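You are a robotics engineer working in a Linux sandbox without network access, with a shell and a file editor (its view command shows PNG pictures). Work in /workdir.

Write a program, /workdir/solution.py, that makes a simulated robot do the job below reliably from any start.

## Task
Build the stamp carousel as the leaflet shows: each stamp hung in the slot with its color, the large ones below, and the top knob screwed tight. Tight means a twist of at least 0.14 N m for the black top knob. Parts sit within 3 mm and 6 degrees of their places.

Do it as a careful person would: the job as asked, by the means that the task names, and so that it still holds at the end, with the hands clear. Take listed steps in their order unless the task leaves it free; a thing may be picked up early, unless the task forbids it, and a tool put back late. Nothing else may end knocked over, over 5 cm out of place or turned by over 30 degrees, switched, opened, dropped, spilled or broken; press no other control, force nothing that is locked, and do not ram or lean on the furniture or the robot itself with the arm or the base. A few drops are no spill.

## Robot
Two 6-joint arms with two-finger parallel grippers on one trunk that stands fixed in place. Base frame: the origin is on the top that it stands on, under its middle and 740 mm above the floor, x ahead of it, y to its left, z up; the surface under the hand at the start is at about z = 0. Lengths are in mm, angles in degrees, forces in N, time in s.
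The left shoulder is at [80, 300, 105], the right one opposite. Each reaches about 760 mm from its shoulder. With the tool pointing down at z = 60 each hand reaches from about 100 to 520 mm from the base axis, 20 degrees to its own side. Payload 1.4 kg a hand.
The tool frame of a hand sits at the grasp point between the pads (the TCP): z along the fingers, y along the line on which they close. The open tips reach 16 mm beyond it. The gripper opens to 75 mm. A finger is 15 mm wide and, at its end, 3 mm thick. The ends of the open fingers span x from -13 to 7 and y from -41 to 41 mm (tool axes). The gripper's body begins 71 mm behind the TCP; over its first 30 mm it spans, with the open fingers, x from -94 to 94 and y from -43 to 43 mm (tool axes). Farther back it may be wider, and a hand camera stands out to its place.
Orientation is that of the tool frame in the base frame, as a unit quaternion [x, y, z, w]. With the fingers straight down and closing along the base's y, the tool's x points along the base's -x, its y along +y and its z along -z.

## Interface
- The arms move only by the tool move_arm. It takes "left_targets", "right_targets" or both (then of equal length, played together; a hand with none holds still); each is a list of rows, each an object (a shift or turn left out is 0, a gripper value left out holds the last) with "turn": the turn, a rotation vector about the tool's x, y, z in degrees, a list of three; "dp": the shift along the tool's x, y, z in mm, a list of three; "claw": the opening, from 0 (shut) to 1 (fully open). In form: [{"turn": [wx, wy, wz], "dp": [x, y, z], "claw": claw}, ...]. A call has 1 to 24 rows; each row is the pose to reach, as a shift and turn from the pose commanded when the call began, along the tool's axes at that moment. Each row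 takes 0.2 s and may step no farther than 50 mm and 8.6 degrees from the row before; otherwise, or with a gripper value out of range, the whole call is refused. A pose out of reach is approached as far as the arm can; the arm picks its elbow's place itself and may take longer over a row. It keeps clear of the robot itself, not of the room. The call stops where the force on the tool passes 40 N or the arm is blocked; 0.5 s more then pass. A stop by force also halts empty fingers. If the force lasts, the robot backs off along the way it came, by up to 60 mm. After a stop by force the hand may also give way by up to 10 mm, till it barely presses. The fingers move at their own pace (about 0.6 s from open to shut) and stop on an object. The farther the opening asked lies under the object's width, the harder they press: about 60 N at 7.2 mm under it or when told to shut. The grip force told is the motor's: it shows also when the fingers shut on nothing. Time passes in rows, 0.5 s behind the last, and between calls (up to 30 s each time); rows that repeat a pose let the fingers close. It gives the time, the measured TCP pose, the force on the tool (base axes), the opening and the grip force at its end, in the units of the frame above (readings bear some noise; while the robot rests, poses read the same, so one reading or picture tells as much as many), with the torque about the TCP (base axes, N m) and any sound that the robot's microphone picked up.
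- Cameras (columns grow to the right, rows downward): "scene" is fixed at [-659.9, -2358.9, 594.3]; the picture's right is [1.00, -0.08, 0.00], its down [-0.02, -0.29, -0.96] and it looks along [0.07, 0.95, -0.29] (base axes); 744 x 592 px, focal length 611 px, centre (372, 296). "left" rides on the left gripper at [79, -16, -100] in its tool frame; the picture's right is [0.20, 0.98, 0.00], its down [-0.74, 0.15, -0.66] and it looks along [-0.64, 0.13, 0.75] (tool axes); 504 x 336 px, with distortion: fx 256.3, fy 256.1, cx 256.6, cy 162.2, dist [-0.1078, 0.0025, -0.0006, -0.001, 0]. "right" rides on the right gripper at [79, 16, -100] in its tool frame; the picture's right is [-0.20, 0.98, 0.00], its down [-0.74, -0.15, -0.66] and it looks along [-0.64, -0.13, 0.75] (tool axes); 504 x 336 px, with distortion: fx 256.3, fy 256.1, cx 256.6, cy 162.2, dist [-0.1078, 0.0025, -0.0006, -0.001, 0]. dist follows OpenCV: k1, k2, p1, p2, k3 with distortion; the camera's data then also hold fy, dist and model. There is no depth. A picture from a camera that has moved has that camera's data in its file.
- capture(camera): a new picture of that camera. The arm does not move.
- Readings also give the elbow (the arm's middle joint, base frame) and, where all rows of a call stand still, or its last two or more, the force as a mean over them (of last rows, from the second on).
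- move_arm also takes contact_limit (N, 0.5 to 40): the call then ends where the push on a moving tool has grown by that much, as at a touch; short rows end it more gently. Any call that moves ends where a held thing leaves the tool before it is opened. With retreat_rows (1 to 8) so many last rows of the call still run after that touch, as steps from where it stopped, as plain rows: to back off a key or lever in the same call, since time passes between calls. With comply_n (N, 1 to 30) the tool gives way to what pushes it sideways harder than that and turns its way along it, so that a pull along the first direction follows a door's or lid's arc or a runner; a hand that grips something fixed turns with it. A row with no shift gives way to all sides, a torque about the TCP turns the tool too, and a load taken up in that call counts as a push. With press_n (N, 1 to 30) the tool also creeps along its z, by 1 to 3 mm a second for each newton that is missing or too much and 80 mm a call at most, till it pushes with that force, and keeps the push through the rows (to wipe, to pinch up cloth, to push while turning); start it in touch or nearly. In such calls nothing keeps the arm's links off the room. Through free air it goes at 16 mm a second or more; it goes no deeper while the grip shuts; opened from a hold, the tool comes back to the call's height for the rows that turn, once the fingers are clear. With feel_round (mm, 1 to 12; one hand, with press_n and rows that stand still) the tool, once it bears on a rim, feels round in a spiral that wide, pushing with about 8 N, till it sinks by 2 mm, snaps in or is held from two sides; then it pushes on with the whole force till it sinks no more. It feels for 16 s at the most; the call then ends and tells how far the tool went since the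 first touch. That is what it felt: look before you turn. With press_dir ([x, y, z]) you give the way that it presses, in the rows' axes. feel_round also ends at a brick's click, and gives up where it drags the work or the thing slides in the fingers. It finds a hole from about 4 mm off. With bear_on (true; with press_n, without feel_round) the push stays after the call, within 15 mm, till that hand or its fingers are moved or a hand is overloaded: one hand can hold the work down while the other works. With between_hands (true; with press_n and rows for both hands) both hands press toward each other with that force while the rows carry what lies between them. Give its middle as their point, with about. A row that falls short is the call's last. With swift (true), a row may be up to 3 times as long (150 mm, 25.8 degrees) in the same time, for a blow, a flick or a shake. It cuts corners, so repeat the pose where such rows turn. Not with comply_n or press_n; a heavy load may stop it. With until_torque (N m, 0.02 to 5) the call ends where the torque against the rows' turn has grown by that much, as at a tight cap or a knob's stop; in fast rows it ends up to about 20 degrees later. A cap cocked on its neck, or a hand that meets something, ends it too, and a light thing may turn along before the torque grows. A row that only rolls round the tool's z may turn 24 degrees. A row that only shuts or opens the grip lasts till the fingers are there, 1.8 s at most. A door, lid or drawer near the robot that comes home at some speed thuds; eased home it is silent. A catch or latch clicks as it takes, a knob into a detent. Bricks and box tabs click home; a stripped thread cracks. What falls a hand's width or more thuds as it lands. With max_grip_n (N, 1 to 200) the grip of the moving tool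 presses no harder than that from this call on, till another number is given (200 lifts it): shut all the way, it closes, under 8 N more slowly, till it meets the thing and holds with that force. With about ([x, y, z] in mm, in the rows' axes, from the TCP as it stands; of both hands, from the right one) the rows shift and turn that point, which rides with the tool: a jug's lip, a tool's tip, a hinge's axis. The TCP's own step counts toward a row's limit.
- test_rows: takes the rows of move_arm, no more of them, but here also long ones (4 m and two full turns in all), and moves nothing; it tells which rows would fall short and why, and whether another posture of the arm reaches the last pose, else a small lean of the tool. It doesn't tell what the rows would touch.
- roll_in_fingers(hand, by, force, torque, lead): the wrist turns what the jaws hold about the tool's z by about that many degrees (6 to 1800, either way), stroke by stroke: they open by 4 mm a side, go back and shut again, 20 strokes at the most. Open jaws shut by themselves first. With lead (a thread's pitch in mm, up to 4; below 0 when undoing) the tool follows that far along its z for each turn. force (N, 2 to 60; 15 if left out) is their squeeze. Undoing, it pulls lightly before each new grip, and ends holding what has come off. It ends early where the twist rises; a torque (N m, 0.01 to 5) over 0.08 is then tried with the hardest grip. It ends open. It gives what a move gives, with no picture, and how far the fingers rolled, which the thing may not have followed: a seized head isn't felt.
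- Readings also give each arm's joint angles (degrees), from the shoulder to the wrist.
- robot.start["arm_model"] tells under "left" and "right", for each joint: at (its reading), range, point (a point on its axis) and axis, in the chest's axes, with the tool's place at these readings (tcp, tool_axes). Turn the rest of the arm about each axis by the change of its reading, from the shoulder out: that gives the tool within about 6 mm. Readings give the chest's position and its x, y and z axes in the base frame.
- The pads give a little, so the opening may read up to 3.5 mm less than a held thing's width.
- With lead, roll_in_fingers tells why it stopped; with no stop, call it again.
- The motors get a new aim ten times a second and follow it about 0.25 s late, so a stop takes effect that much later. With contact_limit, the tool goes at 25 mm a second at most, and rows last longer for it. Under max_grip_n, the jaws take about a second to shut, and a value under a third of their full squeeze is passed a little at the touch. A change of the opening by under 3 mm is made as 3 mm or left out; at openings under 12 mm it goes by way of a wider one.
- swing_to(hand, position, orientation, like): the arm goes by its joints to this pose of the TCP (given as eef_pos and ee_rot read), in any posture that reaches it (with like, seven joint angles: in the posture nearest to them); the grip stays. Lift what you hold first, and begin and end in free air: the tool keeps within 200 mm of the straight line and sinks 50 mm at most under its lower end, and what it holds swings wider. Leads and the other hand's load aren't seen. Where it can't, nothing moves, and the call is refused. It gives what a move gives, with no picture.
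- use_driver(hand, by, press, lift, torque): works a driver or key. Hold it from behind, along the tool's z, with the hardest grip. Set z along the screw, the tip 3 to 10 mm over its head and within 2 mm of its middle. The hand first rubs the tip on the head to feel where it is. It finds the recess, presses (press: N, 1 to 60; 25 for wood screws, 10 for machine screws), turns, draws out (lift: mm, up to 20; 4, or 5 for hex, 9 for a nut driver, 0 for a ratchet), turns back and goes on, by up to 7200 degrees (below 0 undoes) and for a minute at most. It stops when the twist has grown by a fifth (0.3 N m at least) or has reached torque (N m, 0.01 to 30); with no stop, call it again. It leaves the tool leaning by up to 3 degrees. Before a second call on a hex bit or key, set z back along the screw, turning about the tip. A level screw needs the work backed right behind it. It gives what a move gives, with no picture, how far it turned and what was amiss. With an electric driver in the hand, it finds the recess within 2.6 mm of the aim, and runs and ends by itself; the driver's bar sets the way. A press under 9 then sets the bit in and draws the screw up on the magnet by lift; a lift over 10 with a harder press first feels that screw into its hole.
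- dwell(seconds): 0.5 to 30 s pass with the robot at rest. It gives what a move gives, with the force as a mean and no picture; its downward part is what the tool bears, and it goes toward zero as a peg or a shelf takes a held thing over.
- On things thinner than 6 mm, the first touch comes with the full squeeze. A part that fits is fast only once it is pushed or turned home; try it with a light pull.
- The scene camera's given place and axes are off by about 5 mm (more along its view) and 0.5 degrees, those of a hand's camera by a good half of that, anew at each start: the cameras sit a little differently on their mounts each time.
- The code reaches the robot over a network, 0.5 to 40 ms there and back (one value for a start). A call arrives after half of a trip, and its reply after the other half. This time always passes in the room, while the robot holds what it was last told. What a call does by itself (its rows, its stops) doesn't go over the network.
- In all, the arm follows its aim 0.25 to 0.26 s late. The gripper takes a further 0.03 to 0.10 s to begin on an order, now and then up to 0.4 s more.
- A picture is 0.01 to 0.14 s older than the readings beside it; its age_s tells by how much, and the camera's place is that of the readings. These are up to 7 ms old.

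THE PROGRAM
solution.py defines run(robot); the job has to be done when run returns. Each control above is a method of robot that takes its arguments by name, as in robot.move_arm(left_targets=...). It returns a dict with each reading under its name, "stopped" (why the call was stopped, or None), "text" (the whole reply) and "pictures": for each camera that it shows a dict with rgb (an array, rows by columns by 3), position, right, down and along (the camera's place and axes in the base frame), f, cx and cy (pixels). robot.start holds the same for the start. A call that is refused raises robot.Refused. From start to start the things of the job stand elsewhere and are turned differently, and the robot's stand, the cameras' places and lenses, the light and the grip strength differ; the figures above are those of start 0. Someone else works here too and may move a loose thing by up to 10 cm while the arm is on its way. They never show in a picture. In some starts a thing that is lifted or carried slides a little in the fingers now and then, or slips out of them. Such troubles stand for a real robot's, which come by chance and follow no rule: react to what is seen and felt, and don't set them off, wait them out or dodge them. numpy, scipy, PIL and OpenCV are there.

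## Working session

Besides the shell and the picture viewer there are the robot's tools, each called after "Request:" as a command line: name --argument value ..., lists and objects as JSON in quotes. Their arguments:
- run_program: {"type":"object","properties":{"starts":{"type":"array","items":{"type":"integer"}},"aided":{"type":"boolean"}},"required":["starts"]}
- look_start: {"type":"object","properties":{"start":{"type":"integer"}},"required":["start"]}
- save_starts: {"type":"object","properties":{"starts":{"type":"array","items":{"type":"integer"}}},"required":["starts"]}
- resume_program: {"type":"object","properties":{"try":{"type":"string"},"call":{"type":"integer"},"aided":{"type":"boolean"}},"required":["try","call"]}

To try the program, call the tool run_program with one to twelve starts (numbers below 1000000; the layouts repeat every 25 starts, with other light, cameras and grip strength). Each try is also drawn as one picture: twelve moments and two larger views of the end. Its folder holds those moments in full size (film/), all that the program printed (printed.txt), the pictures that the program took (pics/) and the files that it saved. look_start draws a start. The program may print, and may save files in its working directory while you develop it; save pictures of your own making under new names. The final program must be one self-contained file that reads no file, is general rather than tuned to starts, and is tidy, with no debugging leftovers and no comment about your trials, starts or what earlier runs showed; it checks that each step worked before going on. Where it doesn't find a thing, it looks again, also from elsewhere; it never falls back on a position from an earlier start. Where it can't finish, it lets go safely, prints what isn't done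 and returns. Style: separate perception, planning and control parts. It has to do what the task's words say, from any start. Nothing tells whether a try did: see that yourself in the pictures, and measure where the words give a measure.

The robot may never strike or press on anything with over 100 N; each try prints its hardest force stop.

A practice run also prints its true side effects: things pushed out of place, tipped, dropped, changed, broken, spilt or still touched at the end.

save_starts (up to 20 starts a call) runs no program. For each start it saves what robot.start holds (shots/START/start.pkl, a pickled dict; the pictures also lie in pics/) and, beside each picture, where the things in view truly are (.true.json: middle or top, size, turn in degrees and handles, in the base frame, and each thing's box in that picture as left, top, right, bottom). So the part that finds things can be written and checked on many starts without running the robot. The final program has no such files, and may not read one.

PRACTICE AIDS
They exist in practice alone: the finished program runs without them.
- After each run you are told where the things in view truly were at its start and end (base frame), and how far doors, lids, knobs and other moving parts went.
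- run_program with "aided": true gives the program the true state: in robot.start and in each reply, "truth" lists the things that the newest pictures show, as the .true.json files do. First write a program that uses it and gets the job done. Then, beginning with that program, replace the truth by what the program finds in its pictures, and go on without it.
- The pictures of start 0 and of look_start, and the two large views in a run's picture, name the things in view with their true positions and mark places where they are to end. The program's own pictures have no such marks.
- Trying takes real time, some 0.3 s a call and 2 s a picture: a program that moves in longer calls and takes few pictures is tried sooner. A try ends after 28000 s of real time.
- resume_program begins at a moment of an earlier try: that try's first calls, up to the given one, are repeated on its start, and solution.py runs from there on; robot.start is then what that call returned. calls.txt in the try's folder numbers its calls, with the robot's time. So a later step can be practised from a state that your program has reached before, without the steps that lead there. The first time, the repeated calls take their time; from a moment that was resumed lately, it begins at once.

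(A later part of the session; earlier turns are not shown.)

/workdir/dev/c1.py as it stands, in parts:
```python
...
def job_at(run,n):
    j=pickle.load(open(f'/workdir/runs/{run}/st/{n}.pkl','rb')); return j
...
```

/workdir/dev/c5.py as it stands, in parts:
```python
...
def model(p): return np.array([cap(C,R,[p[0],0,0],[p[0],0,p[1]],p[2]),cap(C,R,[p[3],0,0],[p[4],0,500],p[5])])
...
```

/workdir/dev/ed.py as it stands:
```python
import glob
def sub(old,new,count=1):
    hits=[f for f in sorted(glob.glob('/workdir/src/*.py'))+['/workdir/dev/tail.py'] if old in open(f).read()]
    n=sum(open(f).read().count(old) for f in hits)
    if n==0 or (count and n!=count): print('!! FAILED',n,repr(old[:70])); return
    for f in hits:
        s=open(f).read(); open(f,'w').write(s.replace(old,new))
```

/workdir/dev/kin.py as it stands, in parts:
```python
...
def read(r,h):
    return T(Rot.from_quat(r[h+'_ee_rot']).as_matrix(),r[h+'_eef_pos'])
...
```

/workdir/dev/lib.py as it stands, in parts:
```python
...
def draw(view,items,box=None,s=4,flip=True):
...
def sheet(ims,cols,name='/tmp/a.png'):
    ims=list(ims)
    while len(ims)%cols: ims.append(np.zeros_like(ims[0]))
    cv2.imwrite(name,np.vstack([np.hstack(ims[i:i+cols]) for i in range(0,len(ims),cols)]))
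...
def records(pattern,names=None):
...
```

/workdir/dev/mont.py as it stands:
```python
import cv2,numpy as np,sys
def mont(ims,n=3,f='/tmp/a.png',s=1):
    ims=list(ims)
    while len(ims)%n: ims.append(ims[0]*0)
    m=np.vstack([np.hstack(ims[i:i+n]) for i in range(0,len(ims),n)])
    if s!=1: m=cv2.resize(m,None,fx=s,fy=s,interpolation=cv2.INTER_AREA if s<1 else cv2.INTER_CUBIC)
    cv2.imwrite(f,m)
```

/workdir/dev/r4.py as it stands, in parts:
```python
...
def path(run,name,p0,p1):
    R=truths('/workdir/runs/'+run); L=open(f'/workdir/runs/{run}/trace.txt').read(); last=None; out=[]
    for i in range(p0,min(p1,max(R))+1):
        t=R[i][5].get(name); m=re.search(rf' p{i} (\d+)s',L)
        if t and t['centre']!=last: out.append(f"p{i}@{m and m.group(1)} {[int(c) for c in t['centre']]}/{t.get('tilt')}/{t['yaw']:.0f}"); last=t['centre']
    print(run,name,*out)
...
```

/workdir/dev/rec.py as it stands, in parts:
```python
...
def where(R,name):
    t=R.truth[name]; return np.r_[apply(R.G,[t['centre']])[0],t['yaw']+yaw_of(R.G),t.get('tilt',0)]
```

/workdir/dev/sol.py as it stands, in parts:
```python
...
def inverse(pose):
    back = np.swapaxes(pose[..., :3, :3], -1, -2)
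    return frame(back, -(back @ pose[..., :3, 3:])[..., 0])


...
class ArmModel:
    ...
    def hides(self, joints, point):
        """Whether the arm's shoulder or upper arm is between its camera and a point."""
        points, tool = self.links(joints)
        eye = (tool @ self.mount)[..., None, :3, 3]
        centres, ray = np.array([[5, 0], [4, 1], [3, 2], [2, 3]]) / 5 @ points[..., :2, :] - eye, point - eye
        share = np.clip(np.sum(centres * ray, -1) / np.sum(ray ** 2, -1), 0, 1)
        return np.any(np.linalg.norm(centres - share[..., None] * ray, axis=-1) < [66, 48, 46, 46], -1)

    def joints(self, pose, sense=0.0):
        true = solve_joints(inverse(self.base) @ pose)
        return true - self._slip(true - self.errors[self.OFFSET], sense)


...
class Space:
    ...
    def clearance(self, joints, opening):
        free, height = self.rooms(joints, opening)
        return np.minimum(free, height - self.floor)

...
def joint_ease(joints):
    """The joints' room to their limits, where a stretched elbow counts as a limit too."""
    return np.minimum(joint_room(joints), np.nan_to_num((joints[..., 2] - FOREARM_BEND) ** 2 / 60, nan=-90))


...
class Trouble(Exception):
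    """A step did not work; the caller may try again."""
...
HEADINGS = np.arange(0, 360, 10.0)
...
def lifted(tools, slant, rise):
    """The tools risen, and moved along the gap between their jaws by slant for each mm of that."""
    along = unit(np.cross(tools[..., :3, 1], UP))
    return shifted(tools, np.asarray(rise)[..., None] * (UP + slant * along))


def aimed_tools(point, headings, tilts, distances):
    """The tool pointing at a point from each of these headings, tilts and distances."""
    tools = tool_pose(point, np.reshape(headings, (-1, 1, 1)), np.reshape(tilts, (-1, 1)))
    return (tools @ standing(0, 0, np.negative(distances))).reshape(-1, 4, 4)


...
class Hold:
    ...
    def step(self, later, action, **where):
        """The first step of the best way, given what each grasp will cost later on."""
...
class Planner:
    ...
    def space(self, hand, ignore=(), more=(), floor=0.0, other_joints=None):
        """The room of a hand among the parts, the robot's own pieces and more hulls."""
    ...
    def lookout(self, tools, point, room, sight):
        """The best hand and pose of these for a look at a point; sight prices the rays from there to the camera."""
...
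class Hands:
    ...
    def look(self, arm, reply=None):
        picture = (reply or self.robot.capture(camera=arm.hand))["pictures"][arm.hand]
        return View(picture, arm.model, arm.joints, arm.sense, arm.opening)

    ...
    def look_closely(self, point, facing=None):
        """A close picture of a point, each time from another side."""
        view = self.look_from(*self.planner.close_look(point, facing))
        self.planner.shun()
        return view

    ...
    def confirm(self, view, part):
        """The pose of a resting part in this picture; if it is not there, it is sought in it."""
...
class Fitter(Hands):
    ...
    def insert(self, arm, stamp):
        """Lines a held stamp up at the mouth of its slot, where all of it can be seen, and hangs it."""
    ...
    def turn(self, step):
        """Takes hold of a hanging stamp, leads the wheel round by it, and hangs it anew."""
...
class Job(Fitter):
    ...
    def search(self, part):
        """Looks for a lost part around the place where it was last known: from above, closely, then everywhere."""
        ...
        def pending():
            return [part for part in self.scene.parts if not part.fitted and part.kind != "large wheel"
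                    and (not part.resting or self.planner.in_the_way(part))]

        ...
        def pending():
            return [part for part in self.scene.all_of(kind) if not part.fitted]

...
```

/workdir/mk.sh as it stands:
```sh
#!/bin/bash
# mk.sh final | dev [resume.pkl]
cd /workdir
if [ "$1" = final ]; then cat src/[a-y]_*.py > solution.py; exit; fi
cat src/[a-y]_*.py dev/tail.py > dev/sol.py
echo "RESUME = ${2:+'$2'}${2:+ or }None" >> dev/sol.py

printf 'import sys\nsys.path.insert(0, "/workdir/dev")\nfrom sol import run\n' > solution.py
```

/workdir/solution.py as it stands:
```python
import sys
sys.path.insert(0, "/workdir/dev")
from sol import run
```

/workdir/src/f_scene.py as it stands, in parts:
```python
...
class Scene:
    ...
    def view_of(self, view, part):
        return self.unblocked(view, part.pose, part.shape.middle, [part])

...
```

```bash
cd /workdir/runs && sed -n 88,128p 053_start409/trace.txt | cut -c1-150; sed -n 205,224p 053_start409/trace.txt | cut -c1-150;  for s in 411 412 414 417; do echo == $s; grep -E "TAKE|SLOT|TABLE|TURN|POST|TROUBLE" 053_start$s/trace.txt | grep -B1 -A1 TROUBLE | cut -c1-130; done
```

```text
[282 p85 592s]   slot [-0.9  0.   3.  -0.2  0.2  0.4]
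[283 p85 594s]   release at [ 34.5 -60.5  42.9]
[285 p85 597s]   side look right tilt 35 aside -10
[290 p86 608s]   wheel True sup 0.97 n 236 x1 [ 0.6 -0.2 82.4] yaw -60.1 lean 0.5
[290 p86 608s]   hung True sup 0.81 n 199 x1 [ 0.4  0.3  0.4 -0.5  0.  -0.4] TRUE yaw -1 out -0.5
[290 p86 608s] TAKE left large green stamp cost 1.0 tilt 12 way 0 ang 0.0 [175.8 175.8   0. ]
[297 p87 621s]   seen sup 0.87 n 122 x10 [ 0.1  0.4  0.5  0.   0.  -1. ] label 2.5
[300 p87 628s]   width 21.6
[301 p87 630s]    STOP stopped in row 5 (left hand): the held thing left the tool; the commanded pose is now the measured one
[302 p87 631s]   release at [-154.7   32.8   66.4]
[304 p87 633s]   TROUBLE stopped in row 5 (left hand): the held thing left the tool; the commanded pose is now the measured one
[304 p87 633s] SEARCH large green stamp
[311 p90 642s]   refind large green stamp (220, 0.7) True [24.1 14.4] -21 label 0.0 lean 88 89
[311 p90 642s] TAKE left large green stamp cost 15.4 tilt -118 way 2 ang 0.0 [200.3 187.7  10.1]
[316 p91 667s]   seen sup 0.76 n 136 x1 [ 0.6  0.4 -0.5  0.  -0.2 -0. ] label 0.0
[320 p91 677s]   width 22.1
[322 p92 679s]   held True sup 0.52 n 89 x7 [0.7 0.3 1.1 0.3 0.1 0. ] label 0.0 yawerr -4 lean 91/99
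[322 p92 679s] TABLE left large green stamp cost 11.8 tilt -121 way 0 ang 0.0 [332.3 449.1  10.1]
[325 p93 697s]   held False sup 0.45 n 90 x7 [0. 0. 0. 0. 0. 0.] label 0.0 yawerr -5 lean 89/96
[328 p93 702s]   release at [  0.3 307.7  11.6]
[331 p94 706s]   seen sup 0.43 n 134 x1 False label 0.0
[331 p94 706s]   refind large green stamp (125, 0.66) True [-6.  1.] 11 label 0.0 lean 88 89
[332 p94 708s]   TROUBLE the large green stamp is not where it was
[332 p94 708s] TAKE left large green stamp cost 6.4 tilt 58 way 1 ang 0.0 [325.1 449.2  10.1]
[337 p95 721s]   seen sup 0.85 n 130 x1 [-0.3  0.8  1.2  0.  -0.  -0. ] label 0.0
[341 p95 729s]   width 22.1
[342 p95 732s]    STOP stopped in row 6 (left hand): the held thing left the tool; the commanded pose is now the measured one
[343 p95 732s]   release at [-24.5 345.2  84. ]
[345 p95 734s]   TROUBLE stopped in row 6 (left hand): the held thing left the tool; the commanded pose is now the measured one
[345 p95 734s] SEARCH large green stamp
[353 p98 751s]   refind large green stamp (220, 0.7) False [0. 0.] 0 label 0.0 lean 88 89
[362 p101 776s]   refind large purple stamp (125, 0.7) False [0. 0.] 0 label 1.6 lean 0 0
[362 p101 776s]   refind large green stamp (220, 0.7) False [0. 0.] 0 label 0.0 lean 88 89
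[362 p101 776s]   close look [306.3 485.9  20. ]
[366 p102 791s]   refind large green stamp (240, 0.66) True [ 20.5 -36.4] 0 label 0.0 lean 88 89
[366 p102 791s] TAKE left large green stamp cost 7.9 tilt 58 way 1 ang 0.0 [326.9 449.5  10.1]
[370 p103 803s]   seen sup 0.85 n 122 x1 [-1.3  0.8 -0.4  0.   0.5  0. ] label 0.0
[374 p103 811s]   width 21.9
[376 p104 813s]   held True sup 0.81 n 223 x1 [ 0.4 -1.   0.2  0.1 -0.2  2.2] label 0.0 yawerr -0 lean 88/89
[376 p104 813s] TABLE left large green stamp cost 5.1 tilt 59 way 0 ang 0.0 [245.  640.6   0. ]
[379 p105 824s]   held True sup 0.81 n 229 x1 [-0.5  1.8  0.1 -0.2  0.4 -1.2] label 6.3 yawerr 1 lean 0/1
[500 p130 1066s] TAKE left large yellow stamp cost 0.2 tilt 25 way 0 ang 0.0 [243.1 -15.6   0. ]
[504 p131 1075s]   seen sup 0.89 n 179 x10 [ 0.3 -0.6  0.3  0.   0.  -0.6] label 11.2
[507 p131 1080s]   width 21.4
[509 p132 1082s]   held True sup 0.79 n 207 x15 [ 0.2 -0.5 -4.6 -0.8  0.7  4.1] label 11.2 yawerr -1 lean 1/1
[509 p132 1082s] SLOT left large yellow stamp cost 0.1 tilt 26 way 0 ang 0.0 
[512 p133 1087s]   held True sup 0.80 n 179 x5 [0.1 0.5 0.  0.8 0.  1.4] label 11.2 yawerr 0 lean 0/1
[512 p133 1087s]   wheel True sup 0.96 n 169 x1 [-0.1 -0.6 83. ] yaw 179.4 lean 0.7
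[512 p133 1087s]   slot [ -1.3 -36.7   8.7   0.9   0.1   1.1]
[514 p134 1091s]   held True sup 0.65 n 52 x1 [ 0.2 -0.2 -0.  -0.1  0.   0. ] label 11.2 yawerr 0 lean 1/1
[514 p134 1091s]   wheel True sup 0.92 n 181 x1 [ 0.5 -0.3 82.8] yaw 179.3 lean 0.7
[514 p134 1091s]   slot [ 0.2  0.4  4.  -0.   0.2  0.1]
[515 p134 1093s]   release at [  0.2 -71.   43.6]
[517 p134 1095s]   side look right tilt 42 aside -10
[521 p135 1105s]   wheel True sup 0.97 n 119 x1 [ 0.  -1.  82.3] yaw 179.8 lean 0.4
[521 p135 1105s]   hung True sup 0.84 n 202 x1 [-0.2  1.2  0.3 -1.   0.1 -0.5] TRUE yaw -1 out -1.0
[521 p135 1105s] TAKE left large pink stamp cost 3.1 tilt 12 way 2 ang 0.0 [136.2 379.3   0. ]
[521 p135 1105s]   close look [136.2 379.3  51.7]
[521 p135 1105s]   TROUBLE no hand can look there
[521 p135 1105s] TAKE left large pink stamp cost 3.1 tilt 12 way 2 ang 0.0 [136.2 379.3   0. ]
[521 p135 1105s]   close look [136.2 379.3  51.7]
== 411
[561 p137 1084s] TAKE right small red stamp cost 9.8 tilt 0 way 2 ang 0.0 [ 129.2 -325.6    0. ]
[571 p139 1103s]   TROUBLE the hand would come too near the robot's body
[571 p139 1103s] TAKE right small red stamp cost 10.9 tilt 0 way 2 ang 0.0 [ 129.3 -325.6    0. ]
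[583 p141 1126s]   TROUBLE the hand would come too near the robot's body
[583 p141 1126s] TAKE right small red stamp cost 12.9 tilt -30 way 6 ang 0.0 [ 129.3 -325.6    0. ]
== 412
[389 p96 817s] TAKE left large purple stamp cost 5.6 tilt 33 way 0 ang 0.0 [150.8 318.6   0. ]
[401 p98 844s]   TROUBLE the hand would come too near the robot's body
[401 p98 844s] TAKE left large purple stamp cost 5.7 tilt 0 way 2 ang 0.0 [150.8 318.6   0. ]
--
[533 p126 1122s] TAKE left small blue stamp cost 1.2 tilt 33 way 0 ang 0.0 [  87.1 -148.4    0. ]
[539 p127 1134s]   TROUBLE the hand would come too near the robot's body
[539 p127 1134s] TAKE left small blue stamp cost 2.7 tilt 33 way 0 ang 0.0 [  87.1 -148.5    0. ]
[545 p128 1142s]   TROUBLE the hand would come too near the robot's body
[545 p128 1142s] TURN left small red stamp cost 2.5 tilt 25 way 0 ang -90 
== 414
[166 p46 352s] TAKE left large wheel cost 3.4 tilt 46 way 0 ang 0.0 [392.1 291.8   0. ]
[172 p47 364s]   TROUBLE the large wheel is not where it was
[180 p50 378s] TAKE left large wheel cost 3.0 tilt 46 way 0 ang 0.0 [394.2 357.2   0. ]
--
[403 p98 826s] TAKE left large green stamp cost 4.9 tilt 12 way 2 ang 0.0 [144.2 315.4   0. ]
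[413 p100 846s]   TROUBLE the hand would come too near the robot's body
[413 p100 846s] TAKE left large green stamp cost 6.0 tilt 12 way 2 ang 0.0 [144.2 315.4   0. ]
[425 p102 869s]   TROUBLE the hand would come too near the robot's body
[425 p102 869s] TAKE left large green stamp cost 8.7 tilt 12 way 2 ang 0.0 [144.3 315.4   0. ]
[437 p104 894s]   TROUBLE the hand would come too near the robot's body
[437 p104 894s] TAKE left large green stamp cost 8.8 tilt -15 way 6 ang 0.0 [144.3 315.4   0. ]
--
[647 p151 1274s] SLOT left small blue stamp cost 0.6 tilt 33 way 0 ang 0.0 
[651 p152 1283s]   TROUBLE the wheel is not to be seen
[651 p152 1283s] SLOT left small blue stamp cost 2.1 tilt 33 way 0 ang 0.0 
[655 p153 1289s]   TROUBLE the wheel is not to be seen
[655 p153 1289s] SLOT left small blue stamp cost 3.7 tilt 34 way 0 ang 0.0 
[659 p154 1296s]   TROUBLE the wheel is not to be seen
[659 p154 1296s] SLOT left small blue stamp cost 5.2 tilt 34 way 0 ang 0.0 
[663 p155 1302s]   TROUBLE the wheel is not to be seen
[663 p155 1302s] TABLE left small blue stamp cost 4.5 tilt 33 way 0 ang 0.0 [ 335.  -155.1    0. ]
== 417
[331 p88 672s] TAKE left large green stamp cost 0.9 tilt 33 way 0 ang 0.0 [419.   34.9   0. ]
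[335 p89 679s]   TROUBLE the large green stamp faces another way
[335 p89 679s] TAKE left large green stamp cost 1.4 tilt 33 way 0 ang 0.0 [419.4  35.6   0. ]
--
[567 p139 1137s] TAKE right small orange stamp cost 2.5 tilt 40 way 0 ang 0.0 [ 427.8 -143.5    0. ]
[573 p140 1151s]   TROUBLE the small orange stamp faces another way
[573 p140 1151s] TAKE right small orange stamp cost 1.7 tilt 25 way 0 ang 0.0 [ 427.5 -143.9    0. ]
--
[594 p145 1187s] TAKE right small green stamp cost 4.6 tilt 25 way 0 ang 0.0 [ 154.8 -245.2    0. ]
[606 p147 1211s]   TROUBLE the hand would come too near the robot's body
[606 p147 1211s] TAKE right small green stamp cost 6.1 tilt 25 way 0 ang 0.0 [ 154.9 -245.2    0. ]
[620 p149 1238s]   TROUBLE the hand would come too near the robot's body
[620 p149 1238s] TAKE left small green stamp cost 6.9 tilt 52 way 0 ang 0.0 [ 154.8 -245.1    0. ]
```

```bash
cd /workdir/runs && awk -F'[][ ]' '$2>=622 && $2<=720' 053_start414/trace.txt | cut -c1-140; grep -A9 "SLOT.*small yellow" 053_start414/trace.txt | cut -c1-140; cat ../dev/c1.py | head -40
```

```text
[622 p146 1227s]   wheel True sup 0.93 n 151 x1 [ -0.3  -0.3 158.2] yaw 39.0 lean 0.1
[622 p146 1227s]   hung True sup 0.75 n 145 x10 [-0.7  1.1  0.1 -1.1  0.5 -0.9] TRUE yaw -1 out 290.8
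[624 p146 1232s]   width 17.9
[628 p147 1242s]   held True sup 0.89 n 160 x1 [-0.5 -0.7 -0.2 -0.   0.4  0.7] label 8.3 yawerr 137 lean 0/0
[628 p147 1242s]   wheel True sup 0.91 n 110 x1 [  0.1  -0.4 157.9] yaw -5.5 lean 0.4
[628 p147 1242s]   slot [ -0.7 -36.9   5.1   0.1   0.6   1.4]
[630 p148 1246s]   held True sup 0.74 n 123 x15 [ 0.2  0.1 -0.3 -0.4  0.4 -0.5] label 8.3 yawerr 135 lean 0/0
[630 p148 1246s]   wheel True sup 0.97 n 121 x1 [  0.2  -0.3 158.2] yaw -5.4 lean 0.1
[630 p148 1246s]   slot [ 1.4  1.3  4.5 -0.5  0.  -0.6]
[631 p148 1249s]   release at [-27.9 -42.8 124. ]
[633 p148 1252s]   side look right tilt 35 aside -5
[636 p149 1254s]   wheel True sup 0.94 n 109 x1 [  0.1  -0.6 158.3] yaw -5.5 lean 0.3
[636 p149 1254s]   hung True sup 0.81 n 154 x1 [ 0.1  0.7  0.2 -0.7  0.2  0.3] TRUE yaw -17 out 291.0
[636 p149 1254s] TAKE left small blue stamp cost 1.0 tilt 33 way 0 ang 0.0 [514.9  23.6   0. ]
[642 p150 1267s]   seen sup 0.79 n 155 x10 [ 0.7 -0.9  1.3  0.   0.  -2. ] label 17.0
[645 p150 1272s]   width 17.6
[647 p151 1274s]   held True sup 0.95 n 155 x1 [-0.4 -1.4  0.9 -0.5  0.2  0.2] label 23.3 yawerr 0 lean 1/1
[647 p151 1274s] SLOT left small blue stamp cost 0.6 tilt 33 way 0 ang 0.0 
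[650 p152 1282s]   held True sup 0.87 n 155 x1 [ 0.   0.1 -0.1  0.  -0.1 -0.6] label 23.3 yawerr -0 lean 1/1
[650 p152 1282s]   wheel False sup 0.89 n 45 x1 [  0.1  -0.6 158.3] yaw -5.5 lean 0.3
[651 p152 1283s]   TROUBLE the wheel is not to be seen
[651 p152 1283s] SLOT left small blue stamp cost 2.1 tilt 33 way 0 ang 0.0 
[654 p153 1287s]   held True sup 0.86 n 155 x1 [-0.3 -0.3  0.  -0.4  0.6  1.2] label 23.3 yawerr 2 lean 1/1
[654 p153 1287s]   wheel False sup 0.98 n 45 x1 [  0.1  -0.6 158.3] yaw -5.5 lean 0.3
[655 p153 1289s]   TROUBLE the wheel is not to be seen
[655 p153 1289s] SLOT left small blue stamp cost 3.7 tilt 34 way 0 ang 0.0 
[658 p154 1294s]   held True sup 0.87 n 155 x1 [ 0.1  0.7 -0.3  0.2 -0.1 -0.7] label 23.3 yawerr -0 lean 1/1
[658 p154 1294s]   wheel False sup 0.96 n 48 x1 [  0.1  -0.6 158.3] yaw -5.5 lean 0.3
[659 p154 1296s]   TROUBLE the wheel is not to be seen
[659 p154 1296s] SLOT left small blue stamp cost 5.2 tilt 34 way 0 ang 0.0 
[662 p155 1300s]   held True sup 0.84 n 156 x1 [ 0.1 -0.4  0.3  0.5 -0.4  0.4] label 23.3 yawerr 1 lean 1/1
[662 p155 1300s]   wheel False sup 0.86 n 44 x1 [  0.1  -0.6 158.3] yaw -5.5 lean 0.3
[663 p155 1302s]   TROUBLE the wheel is not to be seen
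[663 p155 1302s] TABLE left small blue stamp cost 4.5 tilt 33 way 0 ang 0.0 [ 335.  -155.1    0. ]
[665 p156 1307s]   held True sup 0.88 n 156 x1 [ 0.1 -0.3  0.2 -0.2  0.   0.1] label 29.6 yawerr 0 lean 1/0
[668 p156 1312s]   release at [   4.3 -190.     1.2]
[671 p157 1316s]   seen sup 0.81 n 154 x10 [ 0.3  2.2  0.3  0.   0.  -0.4] label 35.9
[672 p157 1318s] TAKE right small blue stamp cost 0.4 tilt 25 way 0 ang 0.0 [ 335.1 -155.1    0. ]
[679 p158 1331s]   seen sup 0.88 n 144 x10 [ 0.8  0.4  0.8  0.   0.  -2.2] label 38.0
[682 p158 1336s]   width 17.9
[684 p159 1338s]   held True sup 0.92 n 146 x1 [ 0.6 -1.   0.4 -1.6 -1.   1. ] label 43.4 yawerr -2 lean 2/0
[684 p159 1338s] SLOT right small blue stamp cost 0.1 tilt 27 way 0 ang 0.0 
[687 p160 1347s]   held True sup 0.81 n 147 x1 [-0.7  0.4 -0.8 -0.5 -0.1 -0.1] label 43.4 yawerr -2 lean 0/2
[687 p160 1347s]   wheel True sup 0.94 n 142 x1 [  0.8  -0.3 157.3] yaw -5.3 lean 0.2
[687 p160 1347s]   slot [ -1.  -37.8   6.   -0.4  -0.5  -0.1]
[689 p161 1351s]   held True sup 0.82 n 106 x1 [-0.1 -0.1 -0.1 -0.4 -0.1  0.4] label 43.4 yawerr -2 lean 0/2
[689 p161 1351s]   wheel True sup 0.84 n 100 x1 [  0.6  -0.4 157.7] yaw -6.6 lean 0.4
[689 p161 1351s]   slot [-0.8  0.9  5.2 -0.4  0.4  1.9]
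[690 p161 1354s]   release at [-49.5   5.8 123.8]
[692 p161 1356s]   side look right tilt 35 aside 16
[695 p162 1360s]   wheel True sup 0.92 n 118 x1 [ -0.3   0.5 156.9] yaw -6.3 lean 0.2
[695 p162 1360s]   hung True sup 0.84 n 155 x1 [-0.  -0.1  0.2 -0.9  0.1  0. ] TRUE yaw 0 out 0.2
[695 p162 1360s] TAKE right small green stamp cost 7.7 tilt -15 way 4 ang 0.0 [ 147.7 -320.5    0. ]
[700 p163 1371s]   seen sup 0.79 n 75 x10 [-1.   0.6 -0.3  0.   0.   0.5] label 12.1
[703 p163 1377s]   width 17.9
[705 p164 1378s]   held True sup 0.92 n 65 x1 [ 2.2 -0.   1.7 -0.2 -1.5 -0. ] label 12.1 yawerr -0 lean 2/1
[705 p164 1378s] TABLE right small green stamp cost 5.1 tilt -13 way 0 ang 0.0 [200.  -80.2   0. ]
[707 p165 1384s]   held True sup 0.78 n 65 x1 [ 0.1 -0.2  0.3 -0.2 -0.  -0. ] label 12.1 yawerr -0 lean 0/1
[710 p165 1389s]   release at [-131.9 -115.9    0.6]
[713 p166 1393s]   seen sup 0.78 n 63 x10 [ 0.5  1.   0.3  0.   0.  -2.5] label 12.1
[714 p166 1394s] TAKE left small green stamp cost 0.5 tilt 25 way 0 ang 0.0 [199.  -81.2   0. ]
[720 p167 1406s]   seen sup 0.87 n 130 x10 [-1.  -1.3 -0.2  0.   0.  -0.5] label 12.1
[585 p136 1160s] SLOT right small yellow stamp cost 0.4 tilt 26 way 0 ang 0.0 
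[589 p137 1172s]   held True sup 0.88 n 154 x1 [ 0.1 -0.2  0.2 -0.  -0.2 -0.3] label 29.6 yawerr 177 lean 0/0
[589 p137 1172s]   wheel True sup 0.96 n 85 x1 [ -0.4  -1.7 157.9] yaw 36.9 lean 0.1
[589 p137 1172s]   slot [  0.9 -36.7   5.7  -0.2  -0.2  -0.4]
[591 p138 1176s]   held True sup 0.87 n 120 x1 [-0.1  0.2 -0.3 -0.4  0.3  0.2] label 29.6 yawerr 178 lean 0/0
[591 p138 1176s]   wheel True sup 0.96 n 114 x1 [ -0.5  -0.6 157.9] yaw 38.3 lean 0.3
[591 p138 1176s]   slot [ 1.1  1.1  3.8  0.1 -0.2 -1.2]
[592 p138 1179s]   release at [  6.4 -51.3 123.2]
[594 p138 1181s]   side look right tilt 35 aside -8
[597 p139 1184s]   wheel True sup 0.93 n 138 x1 [  0.2  -0.8 157.3] yaw 38.2 lean 0.1
from lib import *
def job_at(run,n):
    j=pickle.load(open(f'/workdir/runs/{run}/st/{n}.pkl','rb')); return j
def show(j,st):
    a=j.arms[st.hand]; tool=st.pose@st.grasp
    q=a.model.joints(tool); pts,t=links(q); nb=arm_base(st.hand)
    print(st.hand,st.part,'cost',round(st.cost,1),'way',st.way,'tool',tool[:3,3],'z',tool[:3,2],'x',tool[:3,0],'q',q)
    print('  nominal tool',(nb@t)[:3,3],'links',apply(nb,pts).round().tolist(),'cam',(nb@t@a.model.mount)[:3,3],'own',own_room(q[None],st.hand))
    print('  base err',a.model.errors[:12])
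if __name__=='__main__':
    j=job_at('034_start203',798); show(j,j.planner.thread([j.scene.one('knob')]))
    j=job_at('034_start204',370); show(j,j.planner.hang([s for s in j.scene.all_of('large stamp') if not s.fitted]))
    for n in sorted(int(f[:-4]) for f in os.listdir('/workdir/runs/034_start203/st')):
        if n in range(255,266) or n in range(445,473) or n in range(560,575):
            j=job_at('034_start203',n); k='large stamp' if n<500 else 'small stamp'
            st=j.planner.hang([s for s in j.scene.all_of(k) if not s.fitted]); print(n,st.action)
            if st.action=='take': show(j,st)
```

```bash
cd /workdir/dev && cat lib.py | head -40; ls ../runs/053_start414/pics | sed -n 300,306p
```

```text
import glob,pickle,os,sys
import numpy as np
np.set_printoptions(precision=2,suppress=True,linewidth=170)
for _f in sorted(glob.glob('/workdir/src/[a-y]_*.py')): exec(compile(open(_f).read(),_f,'exec'))
from mont import mont
def draw(view,items,box=None,s=4,flip=True):
    im=np.clip((view.rgb[...,::-1]/255)**.8*255,0,255).astype(np.uint8)
    if box is None: x0,y0,w,h=0,0,504,336
    else: x0,y0,w,h=[int(b) for b in box]
    im=cv2.warpAffine(im,np.array([[s,0,-x0*s],[0,s,-y0*s]],float),(int(w*s),int(h*s)),flags=cv2.INTER_CUBIC)
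    for shape,pose,col in items:
        for p in outline(view,shape,pose).pixels:
            cv2.circle(im,tuple(np.rint((p-[x0,y0])*s*16).astype(int)),16 if s>2 else 6,col,-1,cv2.LINE_AA,4)
    return cv2.rotate(im,cv2.ROTATE_180) if flip else im
def around(view,shape,pose,size=330,pad=10):
    p=np.concatenate([view.project(apply(pose,s.points)) for s in shape.solids+shape.marks]); c=(p.min(0)+p.max(0))/2; w=int((p.max(0)-p.min(0)).max()+2*pad)
    return cv2.resize(draw(view,[(shape,pose,(255,255,0))],(c[0]-w/2,c[1]-w/2,w,w),size/w),(size,size))
def load(start,run='018'):
    D,T=pickle.load(open(f'/workdir/runs/{run}_start{start}/survey.pkl','rb')); M=Map()
    V=[View(d['picture'],M.models[d['hand']],d['joints'],d['sense'],d['opening']) for d in D]
    return M,V,T
def sheet(ims,cols,name='/tmp/a.png'):
    ims=list(ims)
    while len(ims)%cols: ims.append(np.zeros_like(ims[0]))
    cv2.imwrite(name,np.vstack([np.hstack(ims[i:i+cols]) for i in range(0,len(ims),cols)]))
class _Rec: pass
sys.modules['sol']=sys.modules[__name__]
def picture(run,index):
    import json
    fs=[f for f in sorted(glob.glob(run+'/pics/*.png'),key=lambda f:int(f.split('/')[-1].split('_')[0])) if not f.split('/')[-1].startswith('000')]
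    f=fs[index-1]; d=json.load(open(f[:-3]+'json')); d['rgb']=cv2.imread(f)[...,::-1]; return d
def records(pattern,names=None):
    for run in sorted(glob.glob(f'/workdir/runs/{pattern}')):
        if not os.path.exists(run+'/rec.pkl'): continue
        f=open(run+'/rec.pkl','rb')
        while True:
            try: name,index,hand,joints,sense,opening,S,k,flag,truth=pickle.load(f)
            except EOFError: break
            if names and name not in names: continue
            for q in S.parts: q.shape=SHAPES[q.kind]
646_right.png
652_right.json
652_right.png
654_right.json
654_right.png
658_right.json
658_right.png
```

```bash
cd /workdir/dev && sed -n 40,50p lib.py; cat > w1.py <<'EOF'
from c1 import *
ims=[]
for r in records('053_start414',['measure_wheel']):
    v=next(x for x in r if isinstance(x,View)); S=next(x for x in r if isinstance(x,Scene)); p=next(x for x in r if isinstance(x,Part))
    if v.index==152:
        w=S.view_of(v,p); w.rgb=np.where(w.hidden[...,None]>0,w.rgb*.55,w.rgb)
        ims.append(draw(w,[(p.shape,inverse(v.pose)@p.pose,(255,255,0))],None,1.6))
        break
sheet(ims,1)
j=job_at('053_start409',521); P=j.planner; point=np.array([136.2,379.3,51.7])
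for name,tools in (('now',aimed_tools(point, HEADINGS[::2], (0, 15, 30, 45), (100, 150, 210))),('more',aimed_tools(point, HEADINGS[::2], (-30,-15,0, 15, 30, 45,60), (100, 150, 210,270,330)))):
  for hand in P.hands:
    m=j.arms[hand].model; q=m.joints(tools); free=P.space(hand,floor=ROUTE_FLOOR).clearance(q,SHUT)
    a,b,c=free>18,joint_ease(q)>6,~m.hides(q,point)
    print(name,hand,len(q),a.sum(),b.sum(),(a&b).sum(),(a&b&c).sum(),((free>10)&b&c).sum())
EOF
python3 w1.py
```

```text
            for q in S.parts: q.shape=SHAPES[q.kind]
            yield dict(run=run,name=name,index=index,S=S,part=S.parts[k],flag=flag,truth=truth,view=lambda a=(run,index),b=(S.map.models[hand],joints,sense,opening):View(picture(*a),*b))
def true_of(T,p):
    n={'large wheel':'large stamp wheel','small wheel':'small stamp wheel'}.get(p.kind,str(p))
    return T.get(n) or next((t for k,t in T.items() if all(w in k for w in str(p).split())),None)
def views_of(run, models):
    f = open(run + '/views.pkl', 'rb'); out = []
    while True:
        try: index, hand, joints, sense, opening, truth = pickle.load(f)
        except EOFError: return out
        if index: pic = picture(run, index)Traceback (most recent call last):
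  File "/workdir/dev/w1.py", line 4, in <module>
    v=next(x for x in r if isinstance(x,View)); S=next(x for x in r if isinstance(x,Scene)); p=next(x for x in r if isinstance(x,Part))
StopIteration
```

View /tmp/a.png

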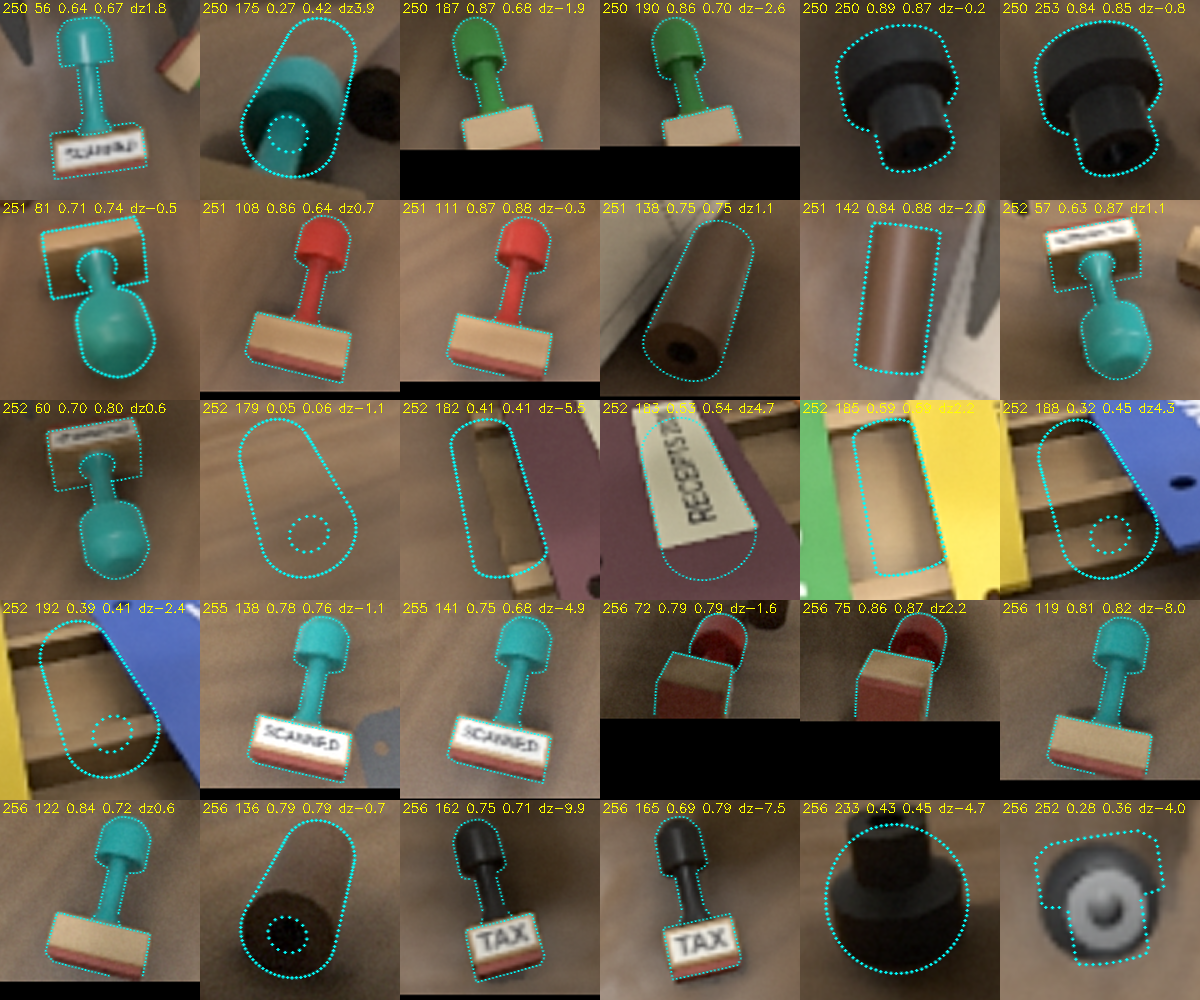

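```bash
cd /workdir/dev && python3 - <<'EOF'
s=open('w1.py').read()
s=s.replace("""    v=next(x for x in r if isinstance(x,View)); S=next(x for x in r if isinstance(x,Scene)); p=next(x for x in r if isinstance(x,Part))
    if v.index==152:
""","""    if r['index']==152:
        v,S,p=r['view'](),r['S'],r['part']
""")
open('w1.py','w').write(s)
EOF
python3 w1.py
```

```text
now left 216 0 0 0 0 0
now right 216 0 5 0 0 1
more left 630 0 0 0 0 0
more right 630 7 30 7 7 12
```

View /tmp/a.png

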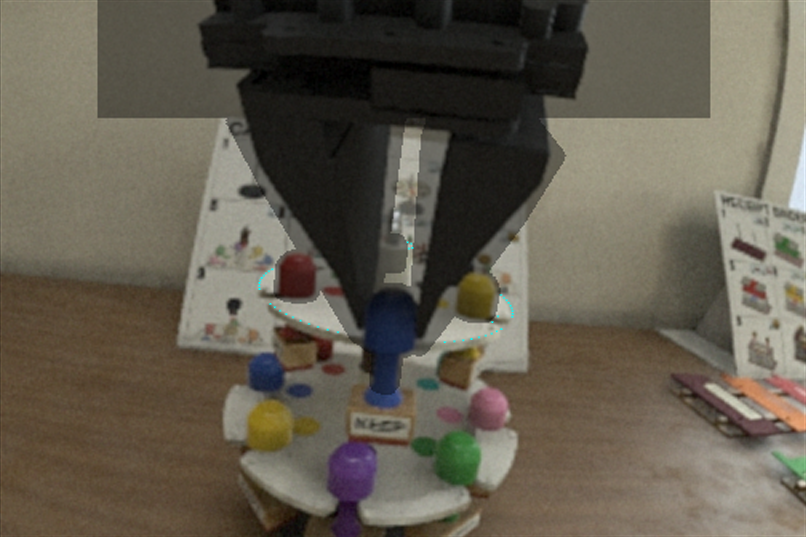

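```bash
cd /workdir && cat > /tmp/e3.py <<'EOF'
import sys; sys.path.insert(0,'/workdir/dev')
from ed import sub
sub('''        return self.lookout(aimed_tools(point, HEADINGS[::2], (0, 15, 30, 45), (100, 150, 210)), point, 18, sight)
''','''        tools = aimed_tools(point, HEADINGS[::2], (-15, 0, 15, 30, 45, 60), (100, 150, 210, 270, 330))
        return self.lookout(tools, point, 18, sight)
''')
sub('''        if arm.model.hides(arm.model.joints(lifted(step.pose @ step.grasp, slant, np.array([20, rise]))), part.centre).any():
            self.confirm(self.look_closely(part.centre), part)
        arm.grip''','''        if arm.model.hides(arm.model.joints(lifted(step.pose @ step.grasp, slant, np.array([20, rise]))), part.centre).any():
            self.confirm_from_elsewhere(part)
        arm.grip''')
sub('''    def take(self, step):
''','''    def confirm_from_elsewhere(self, part):
        """Checks on a part that the taking arm will hide from its own camera, if any hand can see it."""
        try:
            view = self.look_closely(part.centre)
        except Trouble:
            return
        self.confirm(view, part)

    def take(self, step):
''')
sub('''        self.lenses = {hand: self.look(arm, robot.start) for hand, arm in self.arms.items()}
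''','''        self.lenses = {hand: self.look(arm, robot.start) for hand, arm in self.arms.items()}
        self.focus = None
''')
sub('''        for part in parts:
            if part.lost:
                return self.search(part)''','''        for part in parts:
            self.focus = part
            if part.lost:
                return self.search(part)''')
sub('''            raise Trouble("no hand can do the next step")
''','''            raise Trouble("no hand can do the next step")
        self.focus = step.part
''')
sub('''        """Acts on the parts that pending lists until there are none, and tries again after trouble."""
        troubles = 0
        for attempt in range(5 * patience):
            parts = [part for part in pending() if not part.abandoned]
            if not parts or troubles > patience:
                return
''','''        """Acts on the parts that pending lists until there are none, and tries again after trouble.
        A part that keeps giving trouble waits until the others have had their turn."""
        troubles = []
        for attempt in range(5 * patience):
            parts = [part for part in pending() if not part.abandoned]
            parts = [part for part in parts if troubles.count(part) < 6] or parts
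            if not parts or len(troubles) > patience:
                return
''')
sub('''                troubles += 1
''','''                troubles.append(self.focus)
''')
sub("job.__dict__.setdefault('active', None);","job.__dict__.setdefault('active', None); job.__dict__.setdefault('focus', None);")
EOF
python3 /tmp/e3.py && ./mk.sh dev 053_start409/521 && ls runs/053_start409/st | sort -n | tr '\n' ' ' | cut -c1-400; sed -n 520,523p runs/053_start409/calls.txt | cut -c1-120
```

```text
181.pkl 190.pkl 209.pkl 218.pkl 227.pkl 238.pkl 252.pkl 255.pkl 257.pkl 263.pkl 268.pkl 277.pkl 290.pkl 304.pkl 311.pkl 322.pkl 332.pkl 345.pkl 366.pkl 376.pkl 386.pkl 395.pkl 407.pkl 417.pkl 430.pkl 439.pkl 453.pkl 464.pkl 477.pkl 500.pkl 509.pkl 521.pkl 530.pkl 558.pkl 567.pkl 581.pkl 584.pkl 587.pkl 598.pkl 609.pkl 621.pkl 633.pkl 642.pkl 654.pkl 677.pkl 686.pkl 697.pkl 717.pkl 726.pkl 737.pkl 
520 1104.9 s move_arm
521 1104.9 s capture
522 1135.8 s move_arm
523 1137.5 s move_arm
```

Request:
resume_program --try "053_start409" --call 521 --aided true

```text
start 409: the program ran to its end; ended at 2356 s after 630 calls; force stops 0; side effects: none; picture: runs/054_start409/film.png
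truly, at the start (base frame, mm): long wooden sleeve middle [463.0, 63.0, 33.0], turned -177.0 degrees; large stamp wheel middle [411.0, 439.0, 15.0], turned -10.0 degrees; large red stamp middle [449.0, 238.0, 32.0], turned 23.0 degrees; large blue stamp middle [203.0, 539.0, 32.0], turned 123.0 degrees; large green stamp middle [180.0, 175.0, 32.0], turned 136.0 degrees; large pink stamp middle [140.0, 378.0, 32.0], turned 160.0 degrees; large teal stamp middle [310.0, 275.0, 32.0], turned 110.0 degrees; large orange stamp middle [174.0, 270.0, 32.0], turned 80.0 degrees; short wooden sleeve middle [378.0, 50.0, 23.0], turned 96.0 degrees; small stamp wheel middle [429.0, -57.0, 15.0], turned 89.0 degrees; small black stamp middle [371.0, -194.0, 29.0], turned 82.0 degrees; small orange stamp middle [205.0, -220.0, 29.0], turned 44.0 degrees; small green stamp middle [52.0, -83.0, 29.0], turned 123.0 degrees; small blue stamp middle [274.0, -143.0, 29.0], turned -118.0 degrees; small yellow stamp middle [505.0, 131.0, 29.0], turned 73.0 degrees; black top knob middle [161.0, 80.0, 15.0], turned -49.0 degrees
truly, at the end (base frame, mm): long wooden sleeve middle [334.0, 141.0, 51.0], turned 177.0 degrees; large stamp wheel middle [334.0, 140.0, 98.0], turned -179.0 degrees; large red stamp middle [265.0, 139.0, 75.0], turned -89.0 degrees; large blue stamp middle [287.0, 90.0, 75.0], turned -44.0 degrees; large yellow stamp middle [336.0, 71.0, 75.0], turned 0.0 degrees; large purple stamp middle [384.0, 92.0, 75.0], turned 46.0 degrees; large green stamp middle [404.0, 142.0, 75.0], turned 91.0 degrees; large pink stamp middle [382.0, 190.0, 75.0], turned 135.0 degrees; large teal stamp middle [333.0, 209.0, 75.0], turned -178.0 degrees; large orange stamp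 middle [284.0, 188.0, 75.0], turned -133.0 degrees; short wooden sleeve middle [334.0, 141.0, 136.0], turned -180.0 degrees; small stamp wheel middle [334.0, 140.0, 173.0], turned -95.0 degrees; small black stamp middle [329.0, 89.0, 153.0], turned -3.0 degrees; small orange stamp middle [376.0, 110.0, 153.0], turned 57.0 degrees; small green stamp middle [381.0, 161.0, 153.0], turned 116.0 degrees; small red stamp middle [339.0, 191.0, 153.0], turned 176.0 degrees
Trying again: the large purple stamp is not where it was.
Trying again: the hand would come too near the robot's body.
Trying again: the large purple stamp is not where it was.
Trying again: the hand would come too near the robot's body.
Trying again: the hand would come too near the robot's body.
Trying again: the wheel is not to be seen.
The carousel is built and its knob is tight.
VERDICT !brass collar [-181. -146. -188.] !black top knob [-173.   -60.  -196.5] 0/-1.0/re0 1/-0.5/gr2 0/0.0/gr4 0/-0.3/ye5 2/-0.8/bl0 1/-1.0/te6 0/-1.4/bl1 1/-0.8/re3 -1/-1.0/ye2 1/-0.7/or7 0/-0.7/pu3 -1/-0.1/bl4 2/-0.4/or1 -1/-0.7/pi5
calls 1151 pics 117 clock 2356 real 756 cpu 54
```

```bash
cd /workdir/runs && grep -E -B3 -A3 "not where" 054_start409/trace.txt | cut -c1-150; grep -B4 -A1 "not to be seen" 054_start409/trace.txt | cut -c1-150; grep -h "wheel False" 0[45][0-9]_start*/trace.txt | awk '{print $7,$9}' | sort | uniq -c | sort -k3 -n | awk '{printf "%s/%s ",$2,$3}'
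```

```text
[545 p6 1148s]   close look [ 75.9 427.4  51.7]
[549 p7 1162s]   seen sup 0.21 n 51 x10 False label 1.6
[549 p7 1162s]   refind large purple stamp (125, 0.66) False [0. 0.] 0 label 1.6 lean 0 0
[549 p7 1162s]   TROUBLE the large purple stamp is not where it was
[549 p7 1162s] SEARCH large purple stamp
[558 p10 1179s]   refind large purple stamp (220, 0.7) True [0.3 0.2] 179 label 0.0 lean 0 0
[558 p10 1179s] READ_LABEL large purple stamp
--
[578 p14 1231s]   close look [ 76.3 427.3  51.7]
[582 p15 1243s]   seen sup 0.28 n 48 x10 False label 1.0
[582 p15 1243s]   refind large purple stamp (125, 0.66) False [0. 0.] 0 label 1.0 lean 0 0
[582 p15 1243s]   TROUBLE the large purple stamp is not where it was
[582 p15 1243s] SEARCH large purple stamp
[592 p18 1263s]   refind large purple stamp (220, 0.7) True [-0.5  0.4] -180 label 0.0 lean 0 0
[592 p18 1263s] READ_LABEL large purple stamp
[872 p76 1811s]   held True sup 0.89 n 162 x1 [-1.2 -0.7 -0.2 -1.3  0.9  1.4] label 23.3 yawerr 0 lean 2/1
[872 p76 1811s] SLOT left small blue stamp cost 0.2 tilt 27 way 0 ang 0.0 
[875 p77 1818s]   held True sup 0.91 n 163 x1 [ 0.2 -0.6  0.6  0.2 -0.2  0. ] label 23.3 yawerr 1 lean 1/1
[875 p77 1818s]   wheel False sup 0.96 n 49 x1 [  0.1  -0.1 157.6] yaw -153.9 lean 0.0
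[876 p77 1819s]   TROUBLE the wheel is not to be seen
[876 p77 1819s] SLOT left small blue stamp cost 1.7 tilt 26 way 0 ang 0.0 
1.00/41 1.00/42 0.86/44 0.89/45 0.98/45 1.00/45 0.96/48 0.96/49 0.50/179 0.61/261 
```

```bash
cd /workdir/dev && cat > w1.py <<'EOF'
from c1 import *
ims=[]
for r in records('054_start409',['measure']):
    if r['index'] in (7,15):
        v,S,p=r['view'](),r['S'],r['part']
        w=S.view_of(v,p); w.rgb=np.where(w.hidden[...,None]>0,w.rgb*.55,w.rgb)
        ims.append(draw(w,[(p.shape,inverse(v.pose)@p.pose,(255,255,0))],None,1.1))
sheet(ims,2)
EOF
python3 w1.py
```

```text
(no output)
```

View /tmp/a.png

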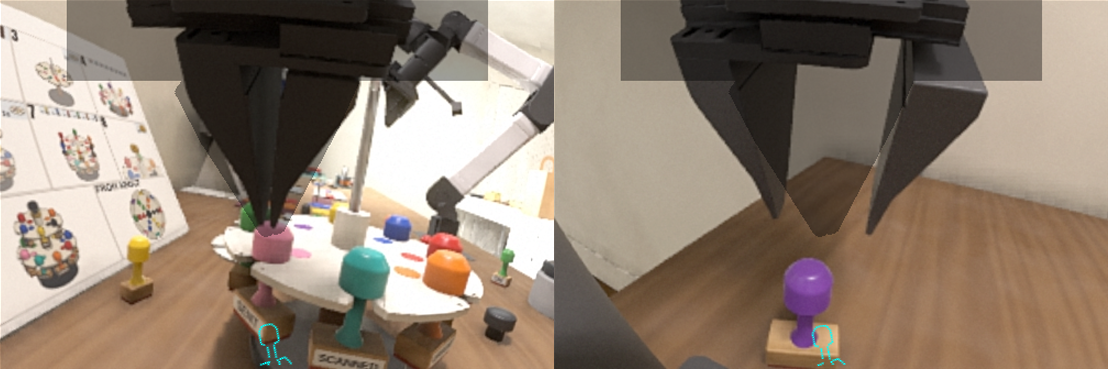

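```bash
cd /workdir/dev && ls ../runs/054_start409/pics/*.png | sed 's/.*\///' | sort -n | head -22 | tr '\n' ' '; ls ../runs/054_start409/pics/*.png | wc -l; python3 - <<'EOF'
s=open('lib.py').read()
s=s.replace("    f=fs[index-1];","""    L=open(run+'/trace.txt').read().splitlines(); last=int(L[-1].split()[1][1:]); index+=max(0,len([f for f in fs if 'scene' not in f])-last) if 'p0' in L[0] and not L[0].startswith('[0 ') else 0
    f=fs[index-1];""")
open('lib.py','w').write(s)
EOF
python3 w1.py
```

```text
576_right.png 578_right.png 584_left.png 589_left.png 592_left.png 594_left.png 601_left.png 605_right.png 610_left.png 612_left.png 614_left.png 617_left.png 620_left.png 626_right.png 633_left.png 639_right.png 645_left.png 647_left.png 649_left.png 653_left.png 656_left.png 661_right.png 118
```

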